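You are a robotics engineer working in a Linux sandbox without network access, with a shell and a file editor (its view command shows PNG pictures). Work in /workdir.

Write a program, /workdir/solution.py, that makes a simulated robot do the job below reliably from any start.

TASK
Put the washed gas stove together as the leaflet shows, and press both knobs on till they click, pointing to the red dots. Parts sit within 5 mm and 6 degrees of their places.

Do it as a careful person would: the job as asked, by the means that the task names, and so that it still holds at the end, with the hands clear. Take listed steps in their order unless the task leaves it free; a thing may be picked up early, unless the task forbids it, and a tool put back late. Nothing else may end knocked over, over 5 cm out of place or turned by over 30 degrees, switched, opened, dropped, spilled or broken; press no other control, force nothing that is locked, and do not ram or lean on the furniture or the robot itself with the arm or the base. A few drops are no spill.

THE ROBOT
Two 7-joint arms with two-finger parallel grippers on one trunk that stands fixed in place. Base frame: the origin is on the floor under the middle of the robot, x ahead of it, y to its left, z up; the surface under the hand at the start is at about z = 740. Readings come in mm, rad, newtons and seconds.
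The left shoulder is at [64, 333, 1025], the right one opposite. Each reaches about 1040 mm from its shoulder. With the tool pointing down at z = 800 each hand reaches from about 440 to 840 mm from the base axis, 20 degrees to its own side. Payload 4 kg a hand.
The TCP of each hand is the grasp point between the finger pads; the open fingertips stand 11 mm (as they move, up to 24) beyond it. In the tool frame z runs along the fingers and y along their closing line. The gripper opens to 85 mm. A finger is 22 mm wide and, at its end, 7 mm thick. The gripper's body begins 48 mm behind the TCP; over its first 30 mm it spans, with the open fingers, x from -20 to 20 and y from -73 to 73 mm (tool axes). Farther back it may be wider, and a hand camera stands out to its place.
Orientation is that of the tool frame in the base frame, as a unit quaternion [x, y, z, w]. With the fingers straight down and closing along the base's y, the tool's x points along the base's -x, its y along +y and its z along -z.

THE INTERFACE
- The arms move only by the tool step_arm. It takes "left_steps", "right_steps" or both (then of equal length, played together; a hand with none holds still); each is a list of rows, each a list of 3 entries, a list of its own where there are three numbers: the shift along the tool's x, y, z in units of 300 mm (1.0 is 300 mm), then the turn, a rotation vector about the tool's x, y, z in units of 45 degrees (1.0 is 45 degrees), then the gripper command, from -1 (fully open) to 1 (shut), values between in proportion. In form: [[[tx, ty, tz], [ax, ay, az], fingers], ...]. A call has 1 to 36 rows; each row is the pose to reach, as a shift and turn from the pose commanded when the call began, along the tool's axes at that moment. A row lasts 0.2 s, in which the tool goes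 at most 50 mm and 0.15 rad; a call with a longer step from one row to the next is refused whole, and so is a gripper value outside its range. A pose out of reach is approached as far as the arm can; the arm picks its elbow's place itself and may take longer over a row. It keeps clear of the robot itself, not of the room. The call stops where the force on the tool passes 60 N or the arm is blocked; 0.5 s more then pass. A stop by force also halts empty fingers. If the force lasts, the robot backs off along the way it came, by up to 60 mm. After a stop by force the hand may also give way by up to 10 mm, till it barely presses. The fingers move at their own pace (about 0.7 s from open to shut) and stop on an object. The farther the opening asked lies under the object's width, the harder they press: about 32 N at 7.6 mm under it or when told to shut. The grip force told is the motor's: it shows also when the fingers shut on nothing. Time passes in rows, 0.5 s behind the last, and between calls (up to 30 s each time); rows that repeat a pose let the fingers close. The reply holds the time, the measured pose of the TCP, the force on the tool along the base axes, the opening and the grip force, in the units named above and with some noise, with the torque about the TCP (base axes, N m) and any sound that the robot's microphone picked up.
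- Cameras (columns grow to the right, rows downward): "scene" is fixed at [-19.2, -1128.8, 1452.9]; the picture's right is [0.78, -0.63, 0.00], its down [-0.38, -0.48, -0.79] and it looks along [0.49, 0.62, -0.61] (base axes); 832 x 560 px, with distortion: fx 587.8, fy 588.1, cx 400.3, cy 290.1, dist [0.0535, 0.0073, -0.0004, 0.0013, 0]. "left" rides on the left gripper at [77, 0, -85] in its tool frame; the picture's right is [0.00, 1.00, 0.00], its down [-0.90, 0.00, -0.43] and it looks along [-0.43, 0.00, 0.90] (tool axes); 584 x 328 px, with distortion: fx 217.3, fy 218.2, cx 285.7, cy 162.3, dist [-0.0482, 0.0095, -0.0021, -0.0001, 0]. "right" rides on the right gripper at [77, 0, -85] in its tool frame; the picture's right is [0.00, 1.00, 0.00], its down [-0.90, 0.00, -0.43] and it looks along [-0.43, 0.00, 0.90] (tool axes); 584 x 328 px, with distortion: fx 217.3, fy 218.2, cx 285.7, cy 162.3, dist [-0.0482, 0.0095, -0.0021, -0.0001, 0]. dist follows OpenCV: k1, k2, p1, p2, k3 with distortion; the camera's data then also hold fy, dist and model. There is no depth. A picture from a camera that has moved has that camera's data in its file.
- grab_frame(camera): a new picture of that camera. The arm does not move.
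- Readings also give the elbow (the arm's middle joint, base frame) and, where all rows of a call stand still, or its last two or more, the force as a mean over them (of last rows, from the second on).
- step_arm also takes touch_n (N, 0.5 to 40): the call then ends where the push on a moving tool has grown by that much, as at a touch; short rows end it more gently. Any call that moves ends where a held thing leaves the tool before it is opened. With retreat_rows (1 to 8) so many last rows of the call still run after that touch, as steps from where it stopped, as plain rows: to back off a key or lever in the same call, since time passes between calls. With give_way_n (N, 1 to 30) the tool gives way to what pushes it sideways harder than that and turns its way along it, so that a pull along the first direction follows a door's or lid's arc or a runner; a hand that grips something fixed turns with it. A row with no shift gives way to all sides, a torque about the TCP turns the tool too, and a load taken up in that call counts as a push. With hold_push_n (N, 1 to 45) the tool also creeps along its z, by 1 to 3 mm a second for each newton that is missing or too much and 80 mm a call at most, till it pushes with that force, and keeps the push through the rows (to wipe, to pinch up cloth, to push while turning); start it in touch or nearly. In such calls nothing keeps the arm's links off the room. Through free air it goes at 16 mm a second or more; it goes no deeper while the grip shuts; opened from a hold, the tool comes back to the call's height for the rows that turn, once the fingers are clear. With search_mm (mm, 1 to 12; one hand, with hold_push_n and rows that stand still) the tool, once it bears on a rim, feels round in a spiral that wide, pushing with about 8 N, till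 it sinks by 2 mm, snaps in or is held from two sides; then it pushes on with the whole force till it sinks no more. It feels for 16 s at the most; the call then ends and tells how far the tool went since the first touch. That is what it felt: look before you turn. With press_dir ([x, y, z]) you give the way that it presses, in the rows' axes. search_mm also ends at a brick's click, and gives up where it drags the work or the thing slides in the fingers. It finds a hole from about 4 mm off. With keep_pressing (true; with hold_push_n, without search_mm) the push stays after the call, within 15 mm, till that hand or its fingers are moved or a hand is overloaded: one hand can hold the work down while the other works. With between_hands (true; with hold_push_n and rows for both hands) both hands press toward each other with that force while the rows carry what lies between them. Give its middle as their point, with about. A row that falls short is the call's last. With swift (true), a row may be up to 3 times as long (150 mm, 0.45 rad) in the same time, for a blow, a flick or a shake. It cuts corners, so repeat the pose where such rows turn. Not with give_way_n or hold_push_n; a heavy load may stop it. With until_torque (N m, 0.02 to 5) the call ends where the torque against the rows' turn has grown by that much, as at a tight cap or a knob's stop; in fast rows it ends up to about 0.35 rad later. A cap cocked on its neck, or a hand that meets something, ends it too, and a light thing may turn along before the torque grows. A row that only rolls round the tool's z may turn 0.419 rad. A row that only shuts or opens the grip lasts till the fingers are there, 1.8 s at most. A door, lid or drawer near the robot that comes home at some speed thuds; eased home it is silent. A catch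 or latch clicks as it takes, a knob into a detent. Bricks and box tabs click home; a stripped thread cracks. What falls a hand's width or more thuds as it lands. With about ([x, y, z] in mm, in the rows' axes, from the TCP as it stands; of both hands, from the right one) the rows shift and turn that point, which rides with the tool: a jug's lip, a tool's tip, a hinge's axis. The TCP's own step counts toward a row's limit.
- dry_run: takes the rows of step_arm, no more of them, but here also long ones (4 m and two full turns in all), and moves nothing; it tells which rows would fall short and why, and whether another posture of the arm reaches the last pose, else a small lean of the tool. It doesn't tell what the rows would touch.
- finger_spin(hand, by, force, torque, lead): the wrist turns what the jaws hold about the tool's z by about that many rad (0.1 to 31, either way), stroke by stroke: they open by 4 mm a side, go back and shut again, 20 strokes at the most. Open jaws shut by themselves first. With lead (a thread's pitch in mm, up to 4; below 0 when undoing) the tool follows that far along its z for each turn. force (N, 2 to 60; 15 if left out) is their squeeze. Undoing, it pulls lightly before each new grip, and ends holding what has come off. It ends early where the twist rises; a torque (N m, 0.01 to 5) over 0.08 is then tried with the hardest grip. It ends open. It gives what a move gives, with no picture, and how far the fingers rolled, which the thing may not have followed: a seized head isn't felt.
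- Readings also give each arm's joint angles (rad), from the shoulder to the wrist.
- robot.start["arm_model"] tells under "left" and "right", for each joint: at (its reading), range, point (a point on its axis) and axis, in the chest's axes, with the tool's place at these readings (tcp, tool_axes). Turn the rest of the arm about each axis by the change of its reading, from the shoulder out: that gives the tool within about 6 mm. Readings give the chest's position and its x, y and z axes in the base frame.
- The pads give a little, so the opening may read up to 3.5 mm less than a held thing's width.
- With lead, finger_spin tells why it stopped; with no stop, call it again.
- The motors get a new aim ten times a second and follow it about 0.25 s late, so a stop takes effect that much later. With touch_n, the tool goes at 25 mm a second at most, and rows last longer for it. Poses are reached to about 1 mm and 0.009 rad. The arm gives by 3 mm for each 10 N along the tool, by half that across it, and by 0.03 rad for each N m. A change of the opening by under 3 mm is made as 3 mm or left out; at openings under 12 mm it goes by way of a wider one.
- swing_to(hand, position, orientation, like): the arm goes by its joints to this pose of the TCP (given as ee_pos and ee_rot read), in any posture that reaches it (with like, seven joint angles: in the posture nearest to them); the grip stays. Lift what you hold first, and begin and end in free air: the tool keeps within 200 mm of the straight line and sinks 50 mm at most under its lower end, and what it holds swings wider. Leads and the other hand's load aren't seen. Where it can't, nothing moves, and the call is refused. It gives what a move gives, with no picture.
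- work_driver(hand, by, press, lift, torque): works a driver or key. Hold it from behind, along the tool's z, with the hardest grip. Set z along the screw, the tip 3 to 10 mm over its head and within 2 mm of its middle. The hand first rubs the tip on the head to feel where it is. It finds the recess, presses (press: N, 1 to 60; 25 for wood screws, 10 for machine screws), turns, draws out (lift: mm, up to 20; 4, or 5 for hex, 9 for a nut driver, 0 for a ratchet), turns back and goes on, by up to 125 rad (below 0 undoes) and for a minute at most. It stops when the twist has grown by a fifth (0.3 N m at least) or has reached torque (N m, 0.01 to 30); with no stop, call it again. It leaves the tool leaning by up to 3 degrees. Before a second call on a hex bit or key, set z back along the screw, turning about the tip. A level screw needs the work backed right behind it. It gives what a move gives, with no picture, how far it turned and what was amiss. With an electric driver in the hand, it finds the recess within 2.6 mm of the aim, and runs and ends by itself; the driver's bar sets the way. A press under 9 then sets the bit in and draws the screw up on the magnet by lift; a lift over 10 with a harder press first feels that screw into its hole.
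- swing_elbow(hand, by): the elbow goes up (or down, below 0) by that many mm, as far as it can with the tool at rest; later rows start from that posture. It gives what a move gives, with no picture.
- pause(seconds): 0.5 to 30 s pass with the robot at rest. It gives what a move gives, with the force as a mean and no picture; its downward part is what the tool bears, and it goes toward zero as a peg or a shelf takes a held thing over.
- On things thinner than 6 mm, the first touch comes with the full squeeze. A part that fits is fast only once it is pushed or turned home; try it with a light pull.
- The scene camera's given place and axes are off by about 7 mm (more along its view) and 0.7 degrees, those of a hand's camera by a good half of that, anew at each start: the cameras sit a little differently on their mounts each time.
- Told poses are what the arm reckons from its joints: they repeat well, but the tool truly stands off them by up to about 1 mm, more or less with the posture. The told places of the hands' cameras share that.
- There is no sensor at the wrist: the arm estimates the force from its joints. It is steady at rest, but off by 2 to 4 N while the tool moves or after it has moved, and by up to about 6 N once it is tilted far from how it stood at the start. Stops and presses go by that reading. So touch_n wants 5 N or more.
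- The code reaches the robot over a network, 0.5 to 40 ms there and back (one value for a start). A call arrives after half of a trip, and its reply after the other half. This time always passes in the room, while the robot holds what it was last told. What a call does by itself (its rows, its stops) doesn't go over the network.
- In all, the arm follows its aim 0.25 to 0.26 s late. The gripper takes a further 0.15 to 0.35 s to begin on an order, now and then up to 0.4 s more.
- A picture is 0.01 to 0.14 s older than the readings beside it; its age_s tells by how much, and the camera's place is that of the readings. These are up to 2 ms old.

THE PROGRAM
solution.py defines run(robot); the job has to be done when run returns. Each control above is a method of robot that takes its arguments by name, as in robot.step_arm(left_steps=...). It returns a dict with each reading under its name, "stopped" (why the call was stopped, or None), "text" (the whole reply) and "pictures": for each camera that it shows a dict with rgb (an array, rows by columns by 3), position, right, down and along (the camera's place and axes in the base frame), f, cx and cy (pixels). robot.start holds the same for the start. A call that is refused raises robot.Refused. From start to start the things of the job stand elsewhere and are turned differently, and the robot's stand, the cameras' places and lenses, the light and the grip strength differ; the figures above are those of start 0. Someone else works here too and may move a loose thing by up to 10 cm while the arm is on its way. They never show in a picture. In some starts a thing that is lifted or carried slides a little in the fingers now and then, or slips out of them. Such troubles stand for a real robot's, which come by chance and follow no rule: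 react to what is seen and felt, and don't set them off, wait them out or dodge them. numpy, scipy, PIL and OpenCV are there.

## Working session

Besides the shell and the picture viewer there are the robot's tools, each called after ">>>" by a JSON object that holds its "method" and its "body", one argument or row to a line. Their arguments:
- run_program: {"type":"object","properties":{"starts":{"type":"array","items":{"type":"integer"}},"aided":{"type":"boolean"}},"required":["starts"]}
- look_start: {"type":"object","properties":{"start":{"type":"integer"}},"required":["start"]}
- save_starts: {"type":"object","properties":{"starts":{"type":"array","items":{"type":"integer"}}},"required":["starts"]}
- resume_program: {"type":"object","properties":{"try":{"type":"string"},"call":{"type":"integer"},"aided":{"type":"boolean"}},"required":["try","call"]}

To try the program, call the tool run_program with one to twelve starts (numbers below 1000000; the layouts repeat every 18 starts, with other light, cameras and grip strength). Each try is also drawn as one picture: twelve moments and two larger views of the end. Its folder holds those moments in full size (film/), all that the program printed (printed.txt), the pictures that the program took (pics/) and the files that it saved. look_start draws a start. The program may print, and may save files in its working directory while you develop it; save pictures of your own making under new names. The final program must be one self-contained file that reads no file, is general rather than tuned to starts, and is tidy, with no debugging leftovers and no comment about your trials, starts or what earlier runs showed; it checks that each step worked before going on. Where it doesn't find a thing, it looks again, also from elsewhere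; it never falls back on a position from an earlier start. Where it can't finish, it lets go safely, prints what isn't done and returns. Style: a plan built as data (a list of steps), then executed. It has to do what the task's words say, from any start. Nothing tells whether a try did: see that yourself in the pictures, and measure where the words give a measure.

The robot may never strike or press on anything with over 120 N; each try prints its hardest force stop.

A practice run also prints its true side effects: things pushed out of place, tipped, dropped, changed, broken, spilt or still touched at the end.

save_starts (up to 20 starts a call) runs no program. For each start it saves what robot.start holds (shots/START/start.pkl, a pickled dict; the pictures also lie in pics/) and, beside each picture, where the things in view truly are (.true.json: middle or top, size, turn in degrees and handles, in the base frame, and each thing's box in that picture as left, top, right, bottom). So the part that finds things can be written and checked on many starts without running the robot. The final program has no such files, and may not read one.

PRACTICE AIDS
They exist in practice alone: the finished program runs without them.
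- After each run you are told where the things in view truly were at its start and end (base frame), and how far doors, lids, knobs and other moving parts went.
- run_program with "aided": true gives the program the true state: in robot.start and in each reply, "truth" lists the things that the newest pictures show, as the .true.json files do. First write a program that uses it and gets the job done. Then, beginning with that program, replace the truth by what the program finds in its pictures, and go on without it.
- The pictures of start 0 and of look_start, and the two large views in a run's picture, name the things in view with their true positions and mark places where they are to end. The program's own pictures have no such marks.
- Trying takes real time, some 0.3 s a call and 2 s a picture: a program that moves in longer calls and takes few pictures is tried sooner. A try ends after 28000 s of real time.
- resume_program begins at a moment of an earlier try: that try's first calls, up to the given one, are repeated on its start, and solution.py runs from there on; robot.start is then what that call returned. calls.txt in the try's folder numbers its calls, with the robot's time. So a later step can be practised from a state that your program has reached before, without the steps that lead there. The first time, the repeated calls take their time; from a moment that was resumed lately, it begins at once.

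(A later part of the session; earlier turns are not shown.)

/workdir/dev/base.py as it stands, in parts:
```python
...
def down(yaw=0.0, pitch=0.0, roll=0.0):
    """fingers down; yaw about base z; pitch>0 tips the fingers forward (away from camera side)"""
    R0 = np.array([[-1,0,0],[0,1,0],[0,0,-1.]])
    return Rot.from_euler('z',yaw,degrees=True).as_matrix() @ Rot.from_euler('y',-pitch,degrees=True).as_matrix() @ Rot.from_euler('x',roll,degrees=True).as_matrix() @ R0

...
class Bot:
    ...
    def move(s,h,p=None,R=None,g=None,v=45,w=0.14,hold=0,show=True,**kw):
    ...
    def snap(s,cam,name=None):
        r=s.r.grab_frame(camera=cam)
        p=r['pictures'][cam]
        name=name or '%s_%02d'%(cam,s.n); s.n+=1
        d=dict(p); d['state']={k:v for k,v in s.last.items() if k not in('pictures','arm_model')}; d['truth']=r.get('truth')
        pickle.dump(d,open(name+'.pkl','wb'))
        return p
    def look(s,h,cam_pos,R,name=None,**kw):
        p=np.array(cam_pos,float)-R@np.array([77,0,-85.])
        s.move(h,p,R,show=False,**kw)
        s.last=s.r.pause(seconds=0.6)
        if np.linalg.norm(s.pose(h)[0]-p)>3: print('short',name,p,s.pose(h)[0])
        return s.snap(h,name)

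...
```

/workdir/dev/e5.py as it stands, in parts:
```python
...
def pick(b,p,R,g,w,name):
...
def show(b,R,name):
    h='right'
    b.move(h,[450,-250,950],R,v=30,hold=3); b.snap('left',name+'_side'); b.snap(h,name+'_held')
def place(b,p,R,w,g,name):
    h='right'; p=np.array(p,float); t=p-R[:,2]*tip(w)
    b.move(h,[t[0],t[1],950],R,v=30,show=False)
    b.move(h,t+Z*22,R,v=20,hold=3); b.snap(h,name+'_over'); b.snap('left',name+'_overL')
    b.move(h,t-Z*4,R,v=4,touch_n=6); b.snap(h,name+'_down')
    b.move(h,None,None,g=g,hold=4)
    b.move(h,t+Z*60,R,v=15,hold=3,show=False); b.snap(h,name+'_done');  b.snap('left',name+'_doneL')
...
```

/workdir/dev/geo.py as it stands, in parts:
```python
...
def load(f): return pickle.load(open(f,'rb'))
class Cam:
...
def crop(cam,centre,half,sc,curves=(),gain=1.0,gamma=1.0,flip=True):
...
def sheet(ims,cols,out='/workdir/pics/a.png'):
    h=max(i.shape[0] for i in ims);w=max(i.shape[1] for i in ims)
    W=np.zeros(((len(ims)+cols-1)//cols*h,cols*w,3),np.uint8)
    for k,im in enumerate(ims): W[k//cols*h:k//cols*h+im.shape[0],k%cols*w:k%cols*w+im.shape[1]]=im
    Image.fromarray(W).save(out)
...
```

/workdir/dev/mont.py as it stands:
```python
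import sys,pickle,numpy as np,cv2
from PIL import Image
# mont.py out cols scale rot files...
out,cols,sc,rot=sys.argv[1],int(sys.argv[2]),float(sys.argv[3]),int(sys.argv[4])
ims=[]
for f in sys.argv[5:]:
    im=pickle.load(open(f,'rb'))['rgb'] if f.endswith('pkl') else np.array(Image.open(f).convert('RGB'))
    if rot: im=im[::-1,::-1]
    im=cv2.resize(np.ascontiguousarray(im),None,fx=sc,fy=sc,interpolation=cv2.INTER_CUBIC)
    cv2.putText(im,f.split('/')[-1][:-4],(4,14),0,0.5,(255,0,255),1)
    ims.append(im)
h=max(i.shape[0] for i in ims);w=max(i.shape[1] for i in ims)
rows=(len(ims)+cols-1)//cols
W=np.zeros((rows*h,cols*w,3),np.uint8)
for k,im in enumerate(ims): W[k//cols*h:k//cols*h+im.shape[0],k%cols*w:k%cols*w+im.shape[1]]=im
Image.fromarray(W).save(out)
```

View /workdir/pics/a.png

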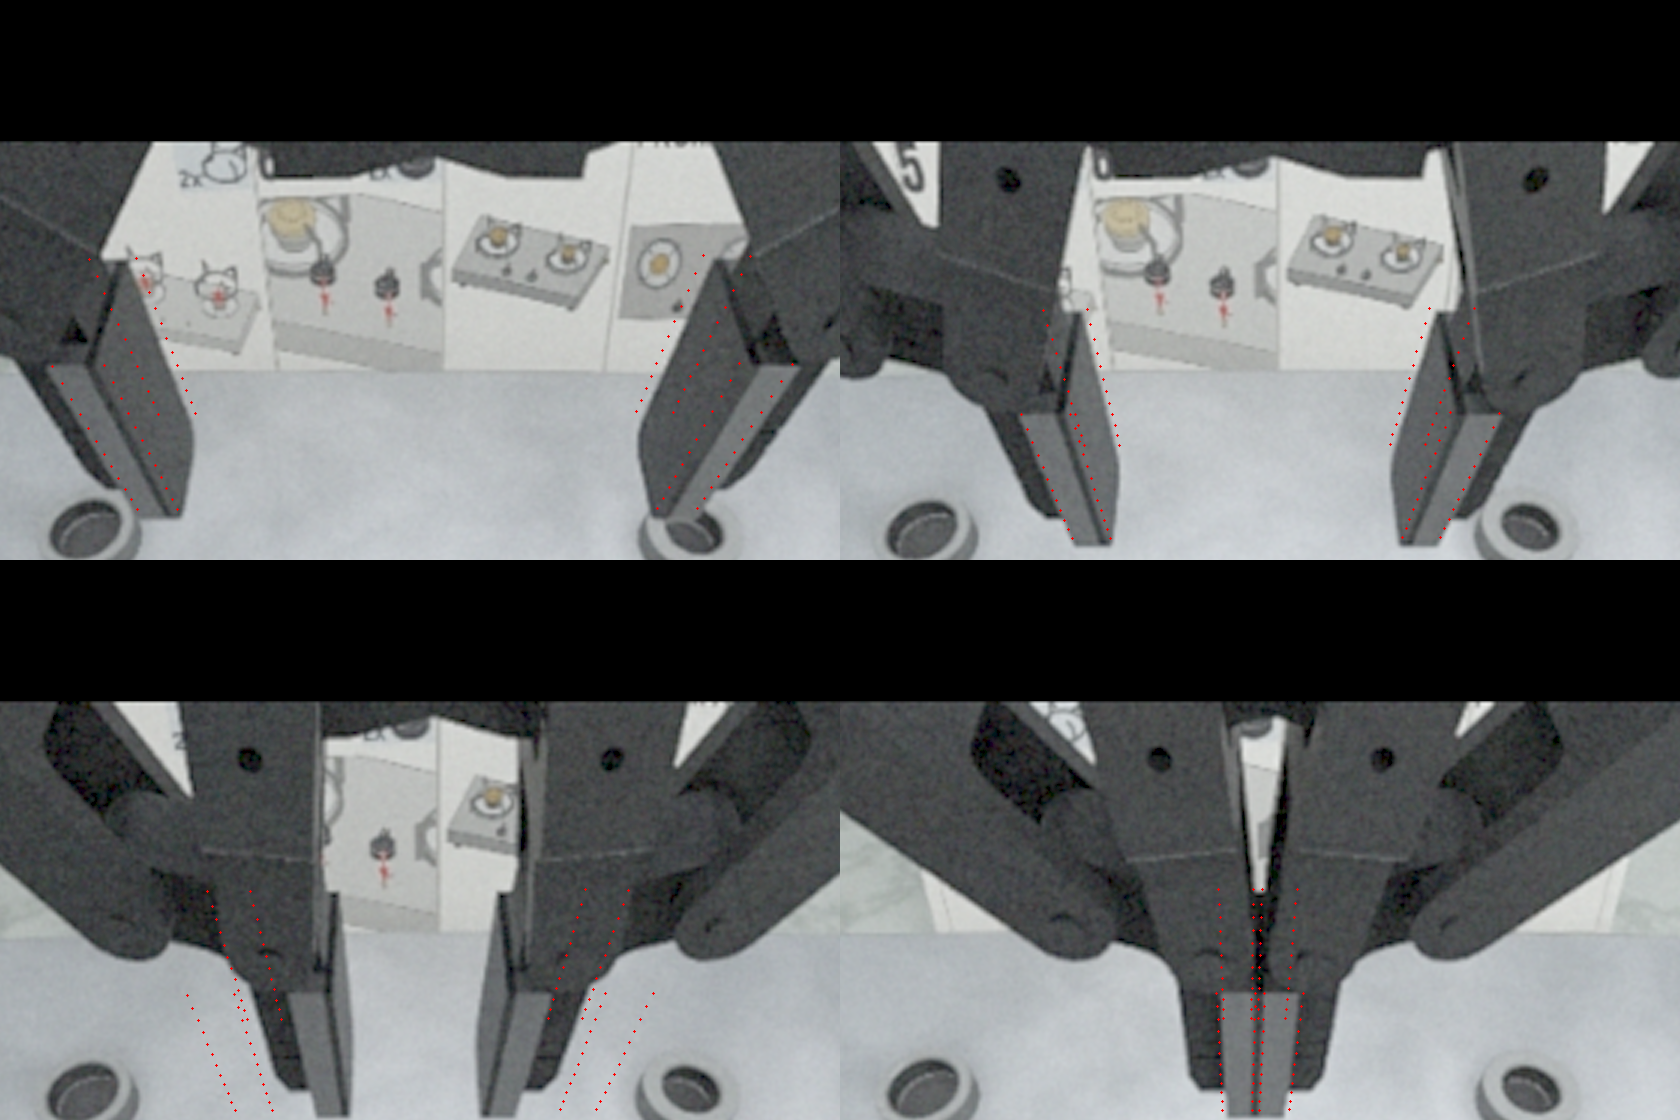

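>>> {"method": "run_program", "body": {
  "starts": [0],
  "aided": true
}}

```text
start 0: the program ran to its end; ended at 149 s after 118 calls; force stops 0; side effects: none; picture: runs/007_start0/film.png
truly, at the start (base frame, mm): gas stove middle [450.0, -350.0, 784.0], turned -90.0 degrees; drip tray middle [383.0, -742.0, 750.0], turned -32.0 degrees; large burner head middle [509.0, -861.0, 757.0], turned -32.0 degrees; large brass burner cap middle [400.0, -877.0, 754.0], turned -32.0 degrees; pan support middle [567.0, -714.0, 770.0], turned -32.0 degrees; drip tray middle [419.0, 16.0, 750.0], turned -46.0 degrees; small burner head middle [517.0, 159.0, 757.0], turned -46.0 degrees; small brass burner cap middle [407.0, 152.0, 754.0], turned -46.0 degrees; pan support middle [605.0, 28.0, 770.0], turned -46.0 degrees; stove knob middle [612.0, -842.0, 756.0], turned -52.0 degrees; stove knob middle [623.0, 162.0, 756.0], turned -116.0 degrees; blue tray middle [494.0, -777.0, 745.0], turned -77.0 degrees; light blue tray middle [521.0, 74.0, 745.0], turned -91.0 degrees
truly, at the end (base frame, mm): gas stove middle [450.0, -350.0, 784.0], turned -90.0 degrees; drip tray middle [474.0, -465.0, 821.0], turned -33.0 degrees; large burner head middle [475.0, -216.0, 830.0], turned -2.0 degrees; large brass burner cap middle [414.0, -778.0, 754.0], turned -32.0 degrees; pan support middle [475.0, -467.0, 841.0], turned -45.0 degrees; drip tray middle [475.0, -218.0, 821.0], turned -46.0 degrees; small burner head middle [517.0, 159.0, 757.0], turned -46.0 degrees; small brass burner cap middle [407.0, 152.0, 754.0], turned -46.0 degrees; pan support middle [605.0, 28.0, 770.0], turned -46.0 degrees; stove knob middle [612.0, -842.0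, 756.0], turned -52.0 degrees; stove knob middle [623.0, 162.0, 756.0], turned -116.0 degrees; leaflet middle [730.0, -366.0, 873.0], turned -87.0 degrees; light blue tray middle [521.0, 74.0, 745.0], turned -91.0 degrees; blue tray middle [494.0, -777.0, 745.0], turned -77.0 degrees; blue glass cloth middle [381.0, 327.0, 760.0], its own corners [[422.0, 266.0, 753.0], [350.0, 303.0, 741.0], [343.0, 368.0, 741.0], [437.0, 340.0, 757.0]], 21% lying open; red dishcloth middle [529.0, 338.0, 757.0], its own corners [[539.0, 346.0, 741.0], [503.0, 308.0, 741.0], [513.0, 406.0, 755.0], [588.0, 378.0, 741.0]], 21% lying open
 much as was asked; the commanded pose now lies on the row's line, as far along as the tool got ["stopped in row 7 (right hand): the force on the tool changed by as much as was asked; the commanded pose now lies on the row's line, as far along as the tool got"]
right t 91.3 aim None at [472.3, -217.1, 850.3] F [0.7, 1.7, -0.5] T [-0.13, 0.12, 0.12] gap 70.4 0.1 stop None []
right t 101.5 aim [ 400.  -877.   766.8] at [399.9, -877.5, 766.0] F [-0.3, 0.1, -1.6] T [0.04, -0.09, 0.0] gap 75.2 0.0 stop None []
right t 104.1 aim None at [400.4, -877.8, 767.5] F [3.8, 3.1, 1.7] T [-0.31, 0.13, -0.06] gap 0.0 21.7 stop None []
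right t 106.0 aim [ 400.  -877.   806.8] at [398.9, -876.6, 805.7] F [2.4, 2.7, -4.0] T [-0.38, 0.42, -0.23] gap 0.0 26.0 stop None []
right t 113.0 aim [ 450 -250  950] at [452.6, -250.0, 949.0] F [0.5, 0.3, -2.6] T [0.04, -0.04, -0.19] gap 0.0 25.2 stop None []
right t 115.9 aim [ 475.  -217.   882.8] at [474.4, -216.7, 883.1] F [0.8, 2.0, -0.5] T [-0.29, 0.12, 0.11] gap 0.0 26.0 stop None []
right t 117.8 aim [ 475.  -217.   856.8] at [475.6, -217.1, 856.8] F [0.0, 0.8, 0.7] T [-0.06, -0.03, 0.02] gap 0.0 25.7 stop None []
right t 120.2 aim None at [475.5, -217.1, 857.3] F [0.3, 1.9, -0.8] T [-0.19, 0.02, 0.03] gap 72.0 0.0 stop None []
right t 129.2 aim [ 593.  -672.4  802.2] at [593.1, -672.3, 802.0] F [-0.3, 2.7, 0.8] T [-0.57, -0.03, 0.16] gap 24.4 0.0 stop None []
right t 131.5 aim None at [594.0, -671.8, 802.1] F [-0.2, 3.1, -1.4] T [-0.32, -0.02, 0.04] gap 4.1 28.1 stop None []
right t 133.7 aim [ 593.  -672.4  842.2] at [592.4, -673.5, 842.0] F [1.6, 1.2, -4.6] T [-0.09, 0.18, -0.06] gap 4.1 27.9 stop None []
right t 139.3 aim [ 450 -250  950] at [449.2, -251.1, 950.7] F [0.7, 0.1, -4.2] T [-0.05, 0.03, 0.02] gap 4.1 27.9 stop None []
right t 143.0 aim [ 509.6 -432.4  894.2] at [509.5, -432.5, 894.5] F [2.5, -0.5, -2.1] T [0.07, 0.15, 0.01] gap 3.6 28.3 stop None []
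right t 145.1 aim [ 509.6 -432.4  868.2] at [510.8, -432.1, 873.2] F [1.0, 1.7, -1.7] T [-0.17, -0.05, -0.01] gap 4.1 27.7 stop stopped in row 7 (right hand): the force on the tool changed by as much as was asked; the commanded pose now lies on the row's line, as far along as the tool got ["stopped in row 7 (right hand): the force on the tool changed by as much as was asked; the commanded pose now lies on the row's line, as far along as the tool got"]
right t 147.1 aim None at [510.2, -431.9, 873.2] F [-0.5, 0.7, -1.9] T [-0.03, -0.18, -0.05] gap 20.0 0.0 stop None []
```

```bash
cd /workdir/runs/007_start0; cut -c1-170 printed.txt | head -48; M="python3 /workdir/dev/mont.py"; $M /workdir/pics/a.png 3 1 1 dripR_pre.pkl dripR_lift.pkl dripR_over.pkl dripR_down.pkl dripL_over.pkl dripL_done.pkl headB_pre.pkl headB_over.pkl headB_done.pkl capB_pre.pkl suppR_lift.pkl suppR_over.pkl; $M /workdir/pics/b.png 2 1.5 1 dripR_side.pkl headB_side.pkl suppR_side.pkl suppR_doneL.pkl
```

```text
left t 2.4 aim [ 450    0 1050] at [449.8, 0.2, 1050.3] F [0.7, 0.1, 1.4] T [0.12, -0.04, 0.11] gap 85.3 0.0 stop None []
left t 5.4 aim [450 -40 975] at [451.1, -37.7, 978.8] F [-0.1, 0.1, -0.2] T [0.24, -0.2, 0.21] gap 85.3 0.1 stop None []
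right t 11.8 aim [ 383.  -680.7  771.1] at [383.3, -681.0, 774.9] F [0.0, 3.1, 8.5] T [-0.3, 0.22, 0.14] gap 18.3 0.6 stop None []
right t 14.3 aim None at [384.0, -680.3, 774.7] F [-0.6, 4.5, 5.9] T [-0.39, -0.1, 0.15] gap 3.6 28.0 stop None []
right t 16.2 aim [ 383.  -680.7  811.1] at [382.9, -681.1, 807.5] F [0.3, 1.3, -3.4] T [-0.34, -0.01, -0.14] gap 3.6 27.5 stop None []
right t 22.0 aim [ 450 -250  950] at [450.3, -250.6, 949.1] F [1.2, 2.2, -1.4] T [-0.19, 0.24, 0.0] gap 3.6 27.3 stop None []
right t 25.9 aim [ 475.  -405.7  863.1] at [475.2, -406.3, 863.5] F [0.8, 2.6, 0.5] T [-0.49, 0.05, 0.13] gap 3.6 27.8 stop None []
right t 27.9 aim [ 475.  -405.7  837.1] at [475.1, -405.3, 845.8] F [1.6, 1.4, 0.8] T [-0.23, 0.26, 0.14] gap 3.6 27.2 stop stopped in row 7 (right hand): the force on th
right t 29.6 aim None at [475.2, -405.4, 845.8] F [1.5, 0.4, -0.5] T [0.0, 0.27, 0.17] gap 14.0 0.1 stop None []
left t 34.7 aim [ 450  250 1050] at [450.1, 250.6, 1050.1] F [-0.3, -1.2, 0.7] T [0.32, -0.07, -0.1] gap 85.3 0.1 stop None []
right t 42.8 aim [419.  -45.3 771.1] at [419.0, -45.7, 774.8] F [-0.8, 1.0, 7.9] T [-0.15, -0.01, -0.12] gap 18.1 0.9 stop None []
right t 44.9 aim None at [419.7, -47.8, 774.8] F [1.2, -1.7, 6.6] T [-0.26, 0.07, -0.17] gap 5.2 29.8 stop None []
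right t 46.9 aim [419.  -45.3 811.1] at [418.1, -43.5, 808.1] F [1.1, 3.0, -2.4] T [-0.42, 0.27, -0.01] gap 5.2 29.6 stop None []
right t 50.5 aim [ 450 -280  950] at [450.1, -280.2, 951.1] F [2.0, 2.4, -1.0] T [-0.46, 0.35, -0.06] gap 5.2 29.9 stop None []
left t 53.1 aim [ 450    0 1050] at [451.9, 0.7, 1049.8] F [-0.2, -0.2, 1.2] T [0.23, -0.26, 0.13] gap 85.3 0.0 stop None []
left t 55.9 aim [450 -40 975] at [450.1, -36.8, 980.2] F [1.5, -0.4, 0.8] T [0.36, 0.11, 0.08] gap 85.3 0.2 stop None []
right t 58.7 aim [ 475.  -278.3  863.1] at [475.3, -278.4, 863.6] F [0.8, 1.1, -1.0] T [-0.14, 0.11, 0.07] gap 5.2 29.7 stop None []
right t 60.6 aim [ 475.  -278.3  837.1] at [475.4, -278.2, 846.3] F [-0.3, 0.7, 2.3] T [-0.03, 0.05, -0.11] gap 5.2 30.1 stop stopped in row 7 (right hand): the force on 
right t 62.6 aim None at [475.4, -278.3, 846.3] F [1.7, 0.1, -1.3] T [-0.01, 0.24, -0.1] gap 14.0 0.0 stop None []
right t 73.8 aim [ 506.7 -859.7  777. ] at [506.3, -859.8, 776.9] F [0.0, 1.4, -1.2] T [-0.1, 0.03, -0.05] gap 75.2 0.1 stop None []
right t 76.2 aim None at [506.3, -860.0, 777.2] F [-0.3, 0.7, 0.1] T [-0.1, 0.02, -0.06] gap 56.8 31.5 stop None []
right t 78.1 aim [ 506.7 -859.7  817. ] at [506.2, -859.5, 817.1] F [2.2, 1.3, -3.8] T [-0.15, 0.32, 0.0] gap 56.8 31.4 stop None []
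right t 84.5 aim [ 450 -250  950] at [449.7, -250.4, 950.7] F [-1.2, 0.7, -2.6] T [-0.11, -0.29, -0.03] gap 56.8 31.1 stop None []
right t 87.4 aim [ 472.3 -217.   871. ] at [472.4, -217.3, 871.0] F [1.9, 0.1, -1.3] T [-0.05, 0.14, 0.06] gap 56.8 31.3 stop None []
right t 89.4 aim [ 472.3 -217.   845. ] at [472.3, -217.1, 850.3] F [0.5, 2.4, 1.1] T [-0.22, 0.2, 0.06] gap 56.8 31.3 stop stopped in row 7 (right hand): the force on th
right t 91.3 aim None at [472.3, -217.1, 850.3] F [0.7, 1.7, -0.5] T [-0.13, 0.12, 0.12] gap 70.4 0.1 stop None []
right t 101.5 aim [ 400.  -877.   766.8] at [399.9, -877.5, 766.0] F [-0.3, 0.1, -1.6] T [0.04, -0.09, 0.0] gap 75.2 0.0 stop None []
right t 104.1 aim None at [400.4, -877.8, 767.5] F [3.8, 3.1, 1.7] T [-0.31, 0.13, -0.06] gap 0.0 21.7 stop None []
right t 106.0 aim [ 400.  -877.   806.8] at [398.9, -876.6, 805.7] F [2.4, 2.7, -4.0] T [-0.38, 0.42, -0.23] gap 0.0 26.0 stop None []
right t 113.0 aim [ 450 -250  950] at [452.6, -250.0, 949.0] F [0.5, 0.3, -2.6] T [0.04, -0.04, -0.19] gap 0.0 25.2 stop None []
right t 115.9 aim [ 475.  -217.   882.8] at [474.4, -216.7, 883.1] F [0.8, 2.0, -0.5] T [-0.29, 0.12, 0.11] gap 0.0 26.0 stop None []
right t 117.8 aim [ 475.  -217.   856.8] at [475.6, -217.1, 856.8] F [0.0, 0.8, 0.7] T [-0.06, -0.03, 0.02] gap 0.0 25.7 stop None []
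right t 120.2 aim None at [475.5, -217.1, 857.3] F [0.3, 1.9, -0.8] T [-0.19, 0.02, 0.03] gap 72.0 0.0 stop None []
right t 129.2 aim [ 593.  -672.4  802.2] at [593.1, -672.3, 802.0] F [-0.3, 2.7, 0.8] T [-0.57, -0.03, 0.16] gap 24.4 0.0 stop None []
right t 131.5 aim None at [594.0, -671.8, 802.1] F [-0.2, 3.1, -1.4] T [-0.32, -0.02, 0.04] gap 4.1 28.1 stop None []
right t 133.7 aim [ 593.  -672.4  842.2] at [592.4, -673.5, 842.0] F [1.6, 1.2, -4.6] T [-0.09, 0.18, -0.06] gap 4.1 27.9 stop None []
right t 139.3 aim [ 450 -250  950] at [449.2, -251.1, 950.7] F [0.7, 0.1, -4.2] T [-0.05, 0.03, 0.02] gap 4.1 27.9 stop None []
right t 143.0 aim [ 509.6 -432.4  894.2] at [509.5, -432.5, 894.5] F [2.5, -0.5, -2.1] T [0.07, 0.15, 0.01] gap 3.6 28.3 stop None []
right t 145.1 aim [ 509.6 -432.4  868.2] at [510.8, -432.1, 873.2] F [1.0, 1.7, -1.7] T [-0.17, -0.05, -0.01] gap 4.1 27.7 stop stopped in row 7 (right hand): the force o
right t 147.1 aim None at [510.2, -431.9, 873.2] F [-0.5, 0.7, -1.9] T [-0.03, -0.18, -0.05] gap 20.0 0.0 stop None []
```

View /workdir/pics/a.png

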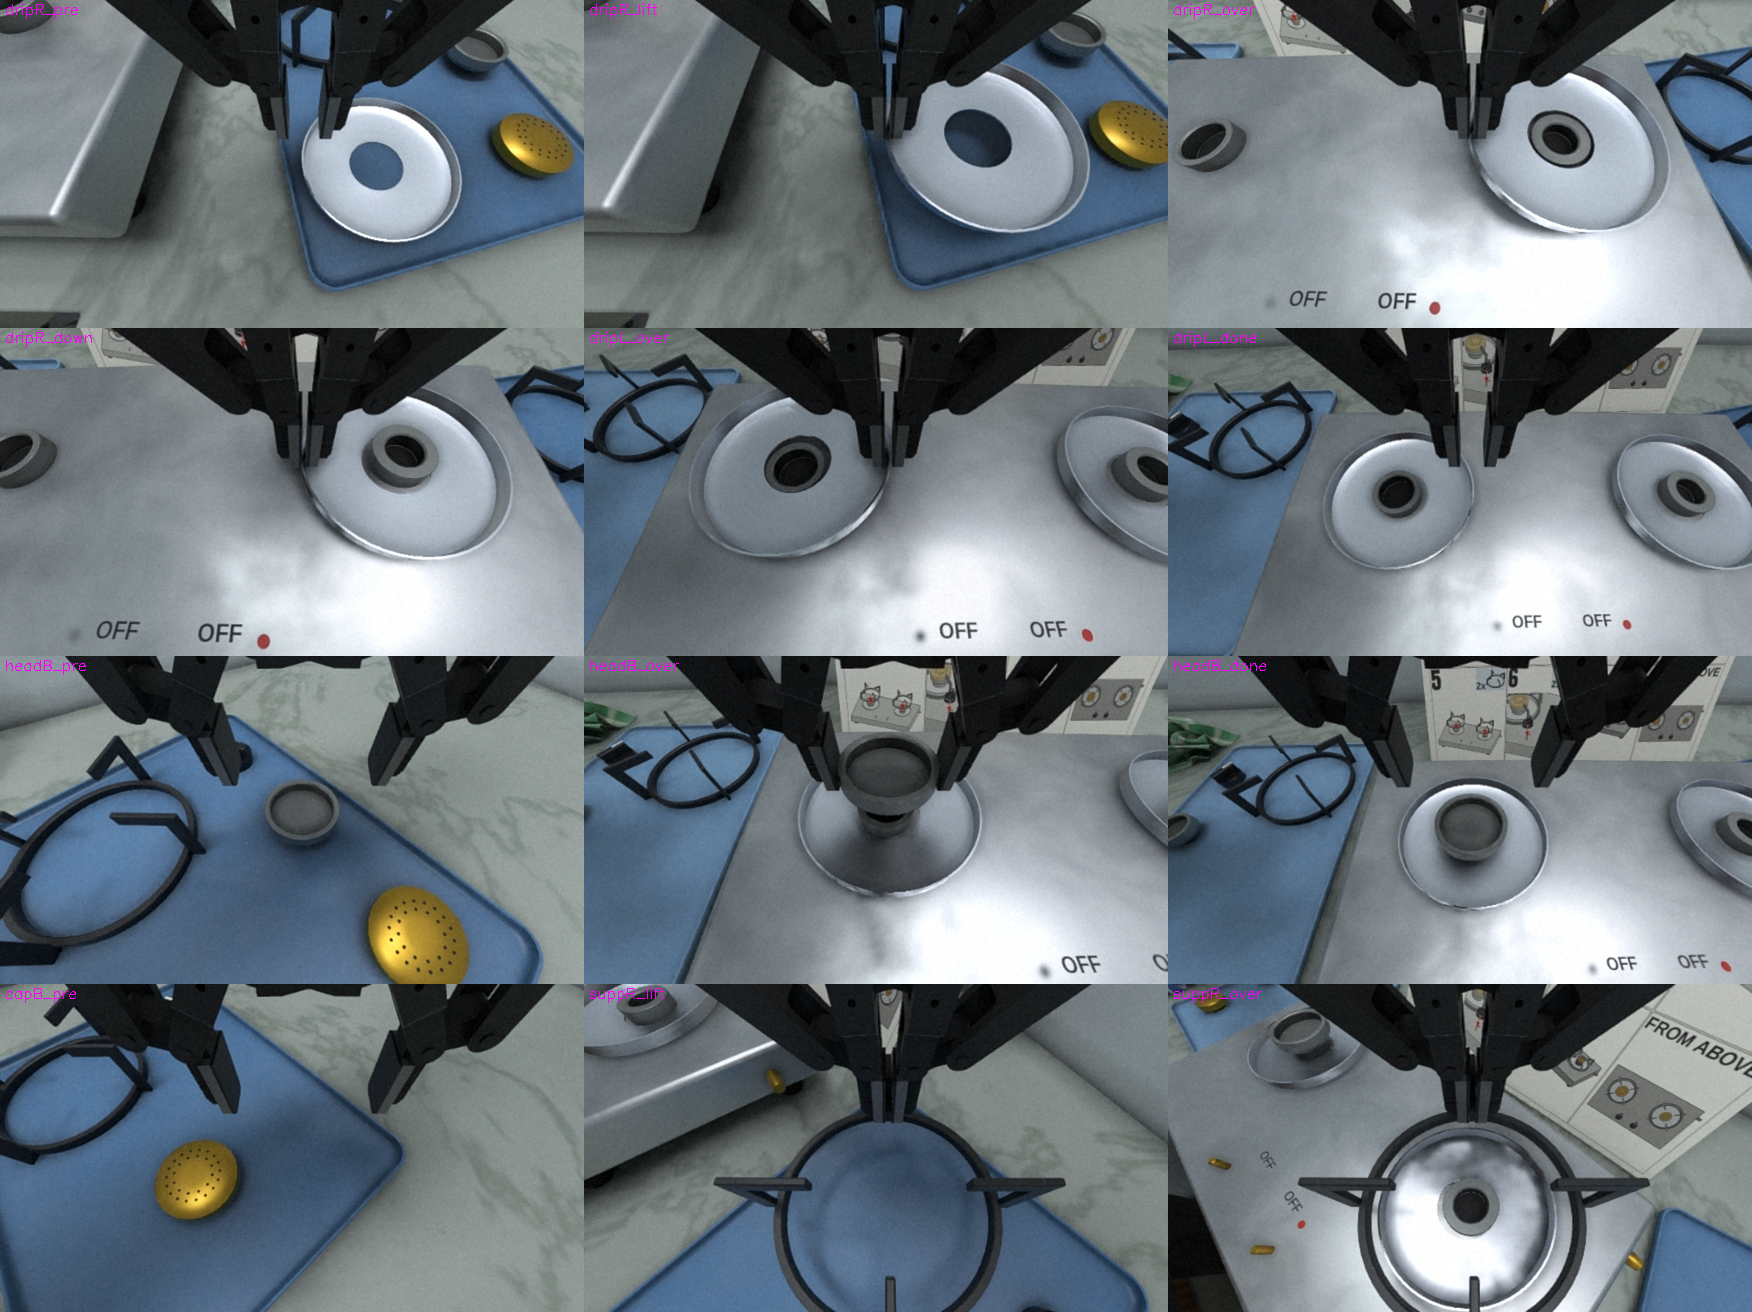

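View /workdir/pics/b.png

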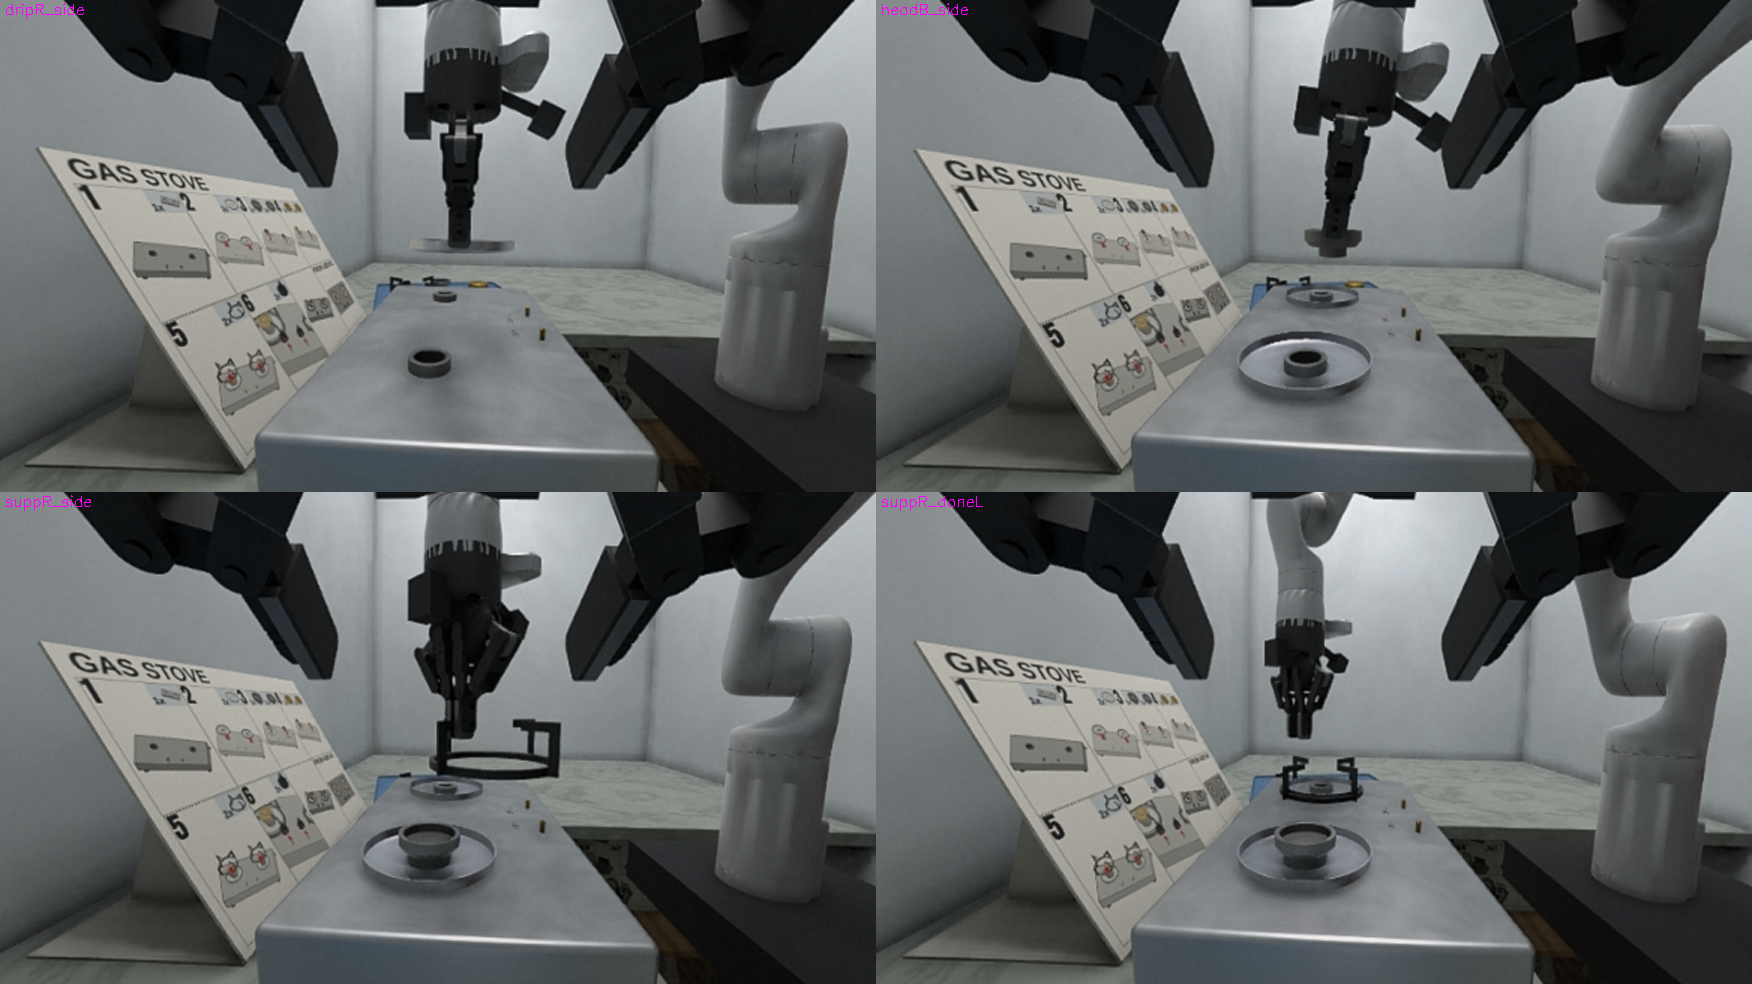

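```bash
cd /workdir/dev && python3 - <<'EOF'
s=open('e5.py').read().split('def run')[0]
s+='''
def run(robot):
    b=Bot(robot); h='right'
    SL=np.array([475,-217,814.]); SR=np.array([475,-467,814.])
    pick(b,[414,-778,749],down(-30,0),75,59,'capB'); show(b,down(0,0),'capB')
    b.move(h,[450,-220,1000],down(0),hold=3); b.snap('left','capB_under')
    place(b,SL+Z*(12+16),down(0,0),59,72,'capB')
    # knob by its base with a lean
    pick(b,[612,-842,748],down(-30,10),52,35,'knobR')
    b.move(h,[450,-250,950],down(0,10))
    b.move(h,[450,-200,1000],down(90,-30),hold=3); b.snap('left','knob_under')
    b.move(h,[450,-250,950],down(0,10))
    place(b,[365,-500,818],down(0,10),35,50,'knobR')
    b.look(h,[365-30,-500,950],down(0,0),'knobR_top')
    t=b.r.grab_frame(camera=h)['truth']; print(t)
'''
open('e6.py','w').write(s)
EOF
sed -i "s/'stop',L\['stopped'\], \[l for l in L\['text'\].split('\\\\n') if not l.startswith(('left','right','t:','chest','head'))\])/[l[:150] for l in L['text'].split('\\\\n') if not l.startswith(('left','right','t:','chest','head'))])/" base.py; grep -n "def show" -A3 base.py; cat base.py e6.py > ../solution.py; tail -3 ../runs/007_start0/calls.txt
```

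```text
37:    def show(s,h,p=None):
38-        L=s.last
39-        print(h,'t',L['t'],'aim',None if p is None else np.round(p,1),'at',L[h+'_ee_pos'],'F',L[h+'_force'],'T',L[h+'_torque'],'gap',L[h+'_finger_gap'],L[h+'_grasp_force'],[l[:150] for l in L['text'].split('\n') if not l.startswith(('left','right','t:','chest','head'))])
40-    def snap(s,cam,name=None):
116 149.0 s step_arm
117 149.0 s grab_frame
118 149.0 s grab_frame
```

>>> {"method": "resume_program", "body": {
  "try": "007_start0",
  "call": 116,
  "aided": true
}}

```text
start 0: the program ran to its end; ended at 217 s after 53 calls; force stops 0; side effects: none; picture: runs/008_start0/film.png
truly, at the start (base frame, mm): gas stove middle [450.0, -350.0, 784.0], turned -90.0 degrees; drip tray middle [383.0, -742.0, 750.0], turned -32.0 degrees; large burner head middle [509.0, -861.0, 757.0], turned -32.0 degrees; large brass burner cap middle [400.0, -877.0, 754.0], turned -32.0 degrees; pan support middle [567.0, -714.0, 770.0], turned -32.0 degrees; drip tray middle [419.0, 16.0, 750.0], turned -46.0 degrees; small burner head middle [517.0, 159.0, 757.0], turned -46.0 degrees; small brass burner cap middle [407.0, 152.0, 754.0], turned -46.0 degrees; pan support middle [605.0, 28.0, 770.0], turned -46.0 degrees; stove knob middle [612.0, -842.0, 756.0], turned -52.0 degrees; stove knob middle [623.0, 162.0, 756.0], turned -116.0 degrees; blue tray middle [494.0, -777.0, 745.0], turned -77.0 degrees; light blue tray middle [521.0, 74.0, 745.0], turned -91.0 degrees
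truly, at the end (base frame, mm): gas stove middle [450.0, -350.0, 784.0], turned -90.0 degrees; drip tray middle [474.0, -465.0, 821.0], turned -33.0 degrees; large burner head middle [475.0, -216.0, 830.0], turned -2.0 degrees; large brass burner cap middle [475.0, -216.0, 847.0], turned -2.0 degrees; pan support middle [477.0, -465.0, 841.0], turned -44.0 degrees; drip tray middle [475.0, -218.0, 821.0], turned -46.0 degrees; small burner head middle [517.0, 159.0, 757.0], turned -46.0 degrees; small brass burner cap middle [407.0, 152.0, 754.0], turned -46.0 degrees; pan support middle [605.0, 28.0, 770.0], turned -46.0 degrees; stove knob middle [365.0, -500.0, 827.0], turned -22.0 degrees; stove knob middle [623.0, 162.0, 756.0], turned -116.0 degrees; light blue tray middle [521.0, 74.0, 745.0], turned -91.0 degrees; blue tray middle [494.0, -777.0, 745.0], turned -77.0 degrees; leaflet middle [730.0, -366.0, 873.0], turned -87.0 degrees; blue glass cloth middle [381.0, 327.0, 760.0], its own corners [[422.0, 266.0, 753.0], [350.0, 303.0, 741.0], [343.0, 368.0, 741.0], [437.0, 340.0, 757.0]], 21% lying open; red dishcloth middle [529.0, 338.0, 757.0], its own corners [[539.0, 346.0, 741.0], [503.0, 308.0, 741.0], [513.0, 406.0, 755.0], [588.0, 378.0, 741.0]], 21% lying open
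'name': 'drip tray', 'centre': [474.0, -465.0, 821.0], 'size': [124.0, 124.0, 13.0], 'yaw': -33.0, 'tilt': 0, 'foot_top_z': [815.0, 828.0]}, {'name': 'large burner head', 'centre': [475.0, -216.0, 830.0], 'size': [57.0, 57.0, 26.0], 'yaw': -2.0, 'tilt': 0, 'foot_top_z': [817.0, 843.0]}, {'name': 'large brass burner cap', 'centre': [475.0, -216.0, 847.0], 'size': [59.0, 59.0, 20.0], 'yaw': -2.0, 'tilt': 0, 'foot_top_z': [837.0, 856.0]}, {'name': 'pan support', 'centre': [477.0, -465.0, 841.0], 'size': [160.0, 160.0, 52.0], 'yaw': -44.0, 'tilt': 0, 'foot_top_z': [815.0, 867.0]}, {'name': 'drip tray', 'centre': [475.0, -218.0, 821.0], 'size': [124.0, 124.0, 13.0], 'yaw': -46.0, 'tilt': 0, 'foot_top_z': [815.0, 828.0]}, {'name': 'small burner head', 'centre': [517.0, 159.0, 757.0], 'size': [46.0, 46.0, 26.0], 'yaw': -46.0, 'tilt': 0, 'foot_top_z': [744.0, 770.0]}, {'name': 'small brass burner cap', 'centre': [407.0, 152.0, 754.0], 'size': [48.0, 48.0, 20.0], 'yaw': -46.0, 'tilt': 0, 'foot_top_z': [744.0, 763.0]}, {'name': 'pan support', 'centre': [605.0, 28.0, 770.0], 'size': [160.0, 160.0, 52.0], 'yaw': -46.0, 'tilt': 0, 'foot_top_z': [744.0, 796.0]}, {'name': 'stove knob', 'centre': [365.0, -500.0, 827.0], 'size': [36.0, 36.0, 24.0], 'yaw': -22.0, 'tilt': 0, 'foot_top_z': [815.0, 839.0]}, {'name': 'stove knob', 'centre': [623.0, 162.0, 756.0], 'size': [36.0, 36.0, 24.0], 'yaw': -116.0, 'tilt': 0, 'foot_top_z': [744.0, 768.0]}, {'name': 'light blue tray', 'centre': [521.0, 74.0, 745.0], 'size': [270.0, 360.0, 11.0], 'yaw': -91.0, 'tilt': 0, 'foot_top_z': [740.0, 751.0]}, {'name': 'blue tray', 'centre': [494.0, -777.0, 745.0], 'size': [270.0, 360.0, 11.0], 'yaw': -77.0, 'tilt': 0, 'foot_top_z': [740.0, 751.0]}, {'name': 'leaflet', 'centre': [730.0, -366.0, 873.0], 'size': [420.0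, 193.0, 265.0], 'yaw': -87.0, 'tilt': 0, 'foot_top_z': [740.0, 1005.0]}, {'name': 'blue glass cloth', 'centre': [381.0, 327.0, 760.0], 'corners': [[335.0, 279.0, 749.0], [422.0, 266.0, 753.0], [419.0, 377.0, 776.0], [328.0, 383.0, 754.0]], 'top_z': 797.0, 'own_corners': [[422.0, 266.0, 753.0], [350.0, 303.0, 741.0], [343.0, 368.0, 741.0], [437.0, 340.0, 757.0]], 'lies_open': 0.21}, {'name': 'red dishcloth', 'centre': [529.0, 338.0, 757.0], 'corners': [[456.0, 337.0, 748.0], [492.0, 281.0, 744.0], [621.0, 373.0, 764.0], [513.0, 406.0, 755.0]], 'top_z': 793.0, 'own_corners': [[539.0, 346.0, 741.0], [503.0, 308.0, 741.0], [513.0, 406.0, 755.0], [588.0, 378.0, 741.0]], 'lies_open': 0.21}]
```

```bash
cd /workdir/runs/008_start0; cut -c1-170 printed.txt | head -22; M="python3 /workdir/dev/mont.py"; $M /workdir/pics/a.png 3 1 1 capB_over.pkl capB_done.pkl knobR_pre.pkl knobR_lift.pkl knobR_over.pkl knobR_top.pkl; cd /workdir/dev; python3 -c "
from geo import *
ims=[]
for f,c,half,sc in (('008_start0/capB_side',[450,-250,930],30,7),('008_start0/capB_under',[450,-220,980],35,6),('008_start0/knob_under',[450,-210,985],35,6),('007_start0/headB_side',[450,-250,930],30,7),('007_start0/dripR_side',[450,-280,930],52,4),('007_start0/dripR_down',[475,-406,820],35,6),('008_start0/capB_doneL',[475,-217,840],42,5),('008_start0/knobR_lift',[612,-842,800],52,4)):
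    ims.append(crop(Cam(load('/workdir/runs/'+f+'.pkl')),c,half,sc,gamma=0.6))
sheet(ims,4,'/workdir/pics/b.png')"
```

```text
right t 157.6 aim [ 414.  -778.   767.8] at [413.2, -777.9, 767.6] F [1.5, 1.3, -0.3] T [-0.22, 0.13, 0.04] gap 74.8 0.0 []
right t 159.9 aim None at [413.3, -777.8, 767.9] F [1.5, 1.4, -0.2] T [-0.25, 0.14, 0.04] gap 58.8 31.5 []
right t 161.8 aim [ 414.  -778.   807.8] at [414.3, -778.3, 807.5] F [1.2, 0.9, -2.3] T [-0.2, 0.15, -0.04] gap 58.8 31.7 []
right t 168.3 aim [ 450 -250  950] at [453.0, -249.4, 949.0] F [0.8, 0.9, -3.1] T [-0.21, 0.03, -0.06] gap 58.8 31.1 []
right t 169.8 aim [ 450 -220 1000] at [449.5, -219.8, 1000.3] F [1.3, 0.3, -2.2] T [0.12, 0.16, 0.09] gap 58.8 31.9 []
right t 172.8 aim [ 475.  -217.   882.8] at [475.0, -216.8, 883.2] F [0.6, 1.9, -0.8] T [-0.19, 0.0, 0.03] gap 58.8 31.3 []
right t 174.9 aim [ 475.  -217.   856.8] at [474.8, -216.7, 860.7] F [0.1, 1.1, 0.5] T [0.01, -0.07, 0.17] gap 58.8 31.6 ["stopped in row 7 (right hand): the force on the
right t 176.9 aim None at [474.8, -216.7, 860.7] F [0.4, 1.3, 0.1] T [-0.02, -0.05, 0.16] gap 72.0 0.1 []
right t 188.1 aim [ 608.6 -840.   770.6] at [608.6, -840.6, 770.5] F [1.9, 1.4, 0.0] T [-0.26, 0.2, 0.06] gap 51.9 0.1 []
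right t 190.2 aim None at [608.7, -840.6, 770.6] F [1.7, 1.2, 0.1] T [-0.22, 0.17, 0.11] gap 35.1 32.0 []
right t 192.1 aim [ 608.6 -840.   810.6] at [608.6, -840.3, 810.2] F [-0.7, 0.4, -1.3] T [-0.07, -0.03, -0.04] gap 35.1 31.9 []
right t 197.5 aim [ 450 -250  950] at [448.1, -249.9, 948.3] F [1.3, 1.4, -1.3] T [-0.22, 0.24, 0.14] gap 35.1 31.5 []
right t 201.2 aim [ 450 -200 1000] at [449.9, -200.4, 1000.2] F [2.6, 2.6, -0.8] T [-0.45, 0.34, -0.36] gap 35.1 31.6 []
right t 204.3 aim [ 450 -250  950] at [450.1, -250.1, 949.7] F [-0.4, 1.7, -0.2] T [-0.14, -0.09, 0.05] gap 35.1 31.6 []
right t 208.8 aim [ 361.  -500.   862.6] at [360.6, -500.1, 862.6] F [0.9, -0.3, -0.4] T [0.04, 0.24, 0.01] gap 35.1 32.2 []
right t 210.8 aim [ 361.  -500.   836.6] at [361.4, -500.1, 842.0] F [1.1, 0.1, 0.3] T [-0.03, 0.16, 0.01] gap 35.1 31.6 ["stopped in row 7 (right hand): the force on the
right t 212.7 aim None at [361.4, -500.1, 842.0] F [0.9, 0.1, -0.1] T [-0.02, 0.16, 0.01] gap 50.4 0.1 []
[{'name': 'gas stove', 'centre': [450.0, -350.0, 784.0], 'size': [479.0, 260.0, 89.0], 'yaw': -90.0, 'tilt': 0, 'foot_top_z': [740.0, 829.0]}, {'name': 'drip tray', 'cent
```

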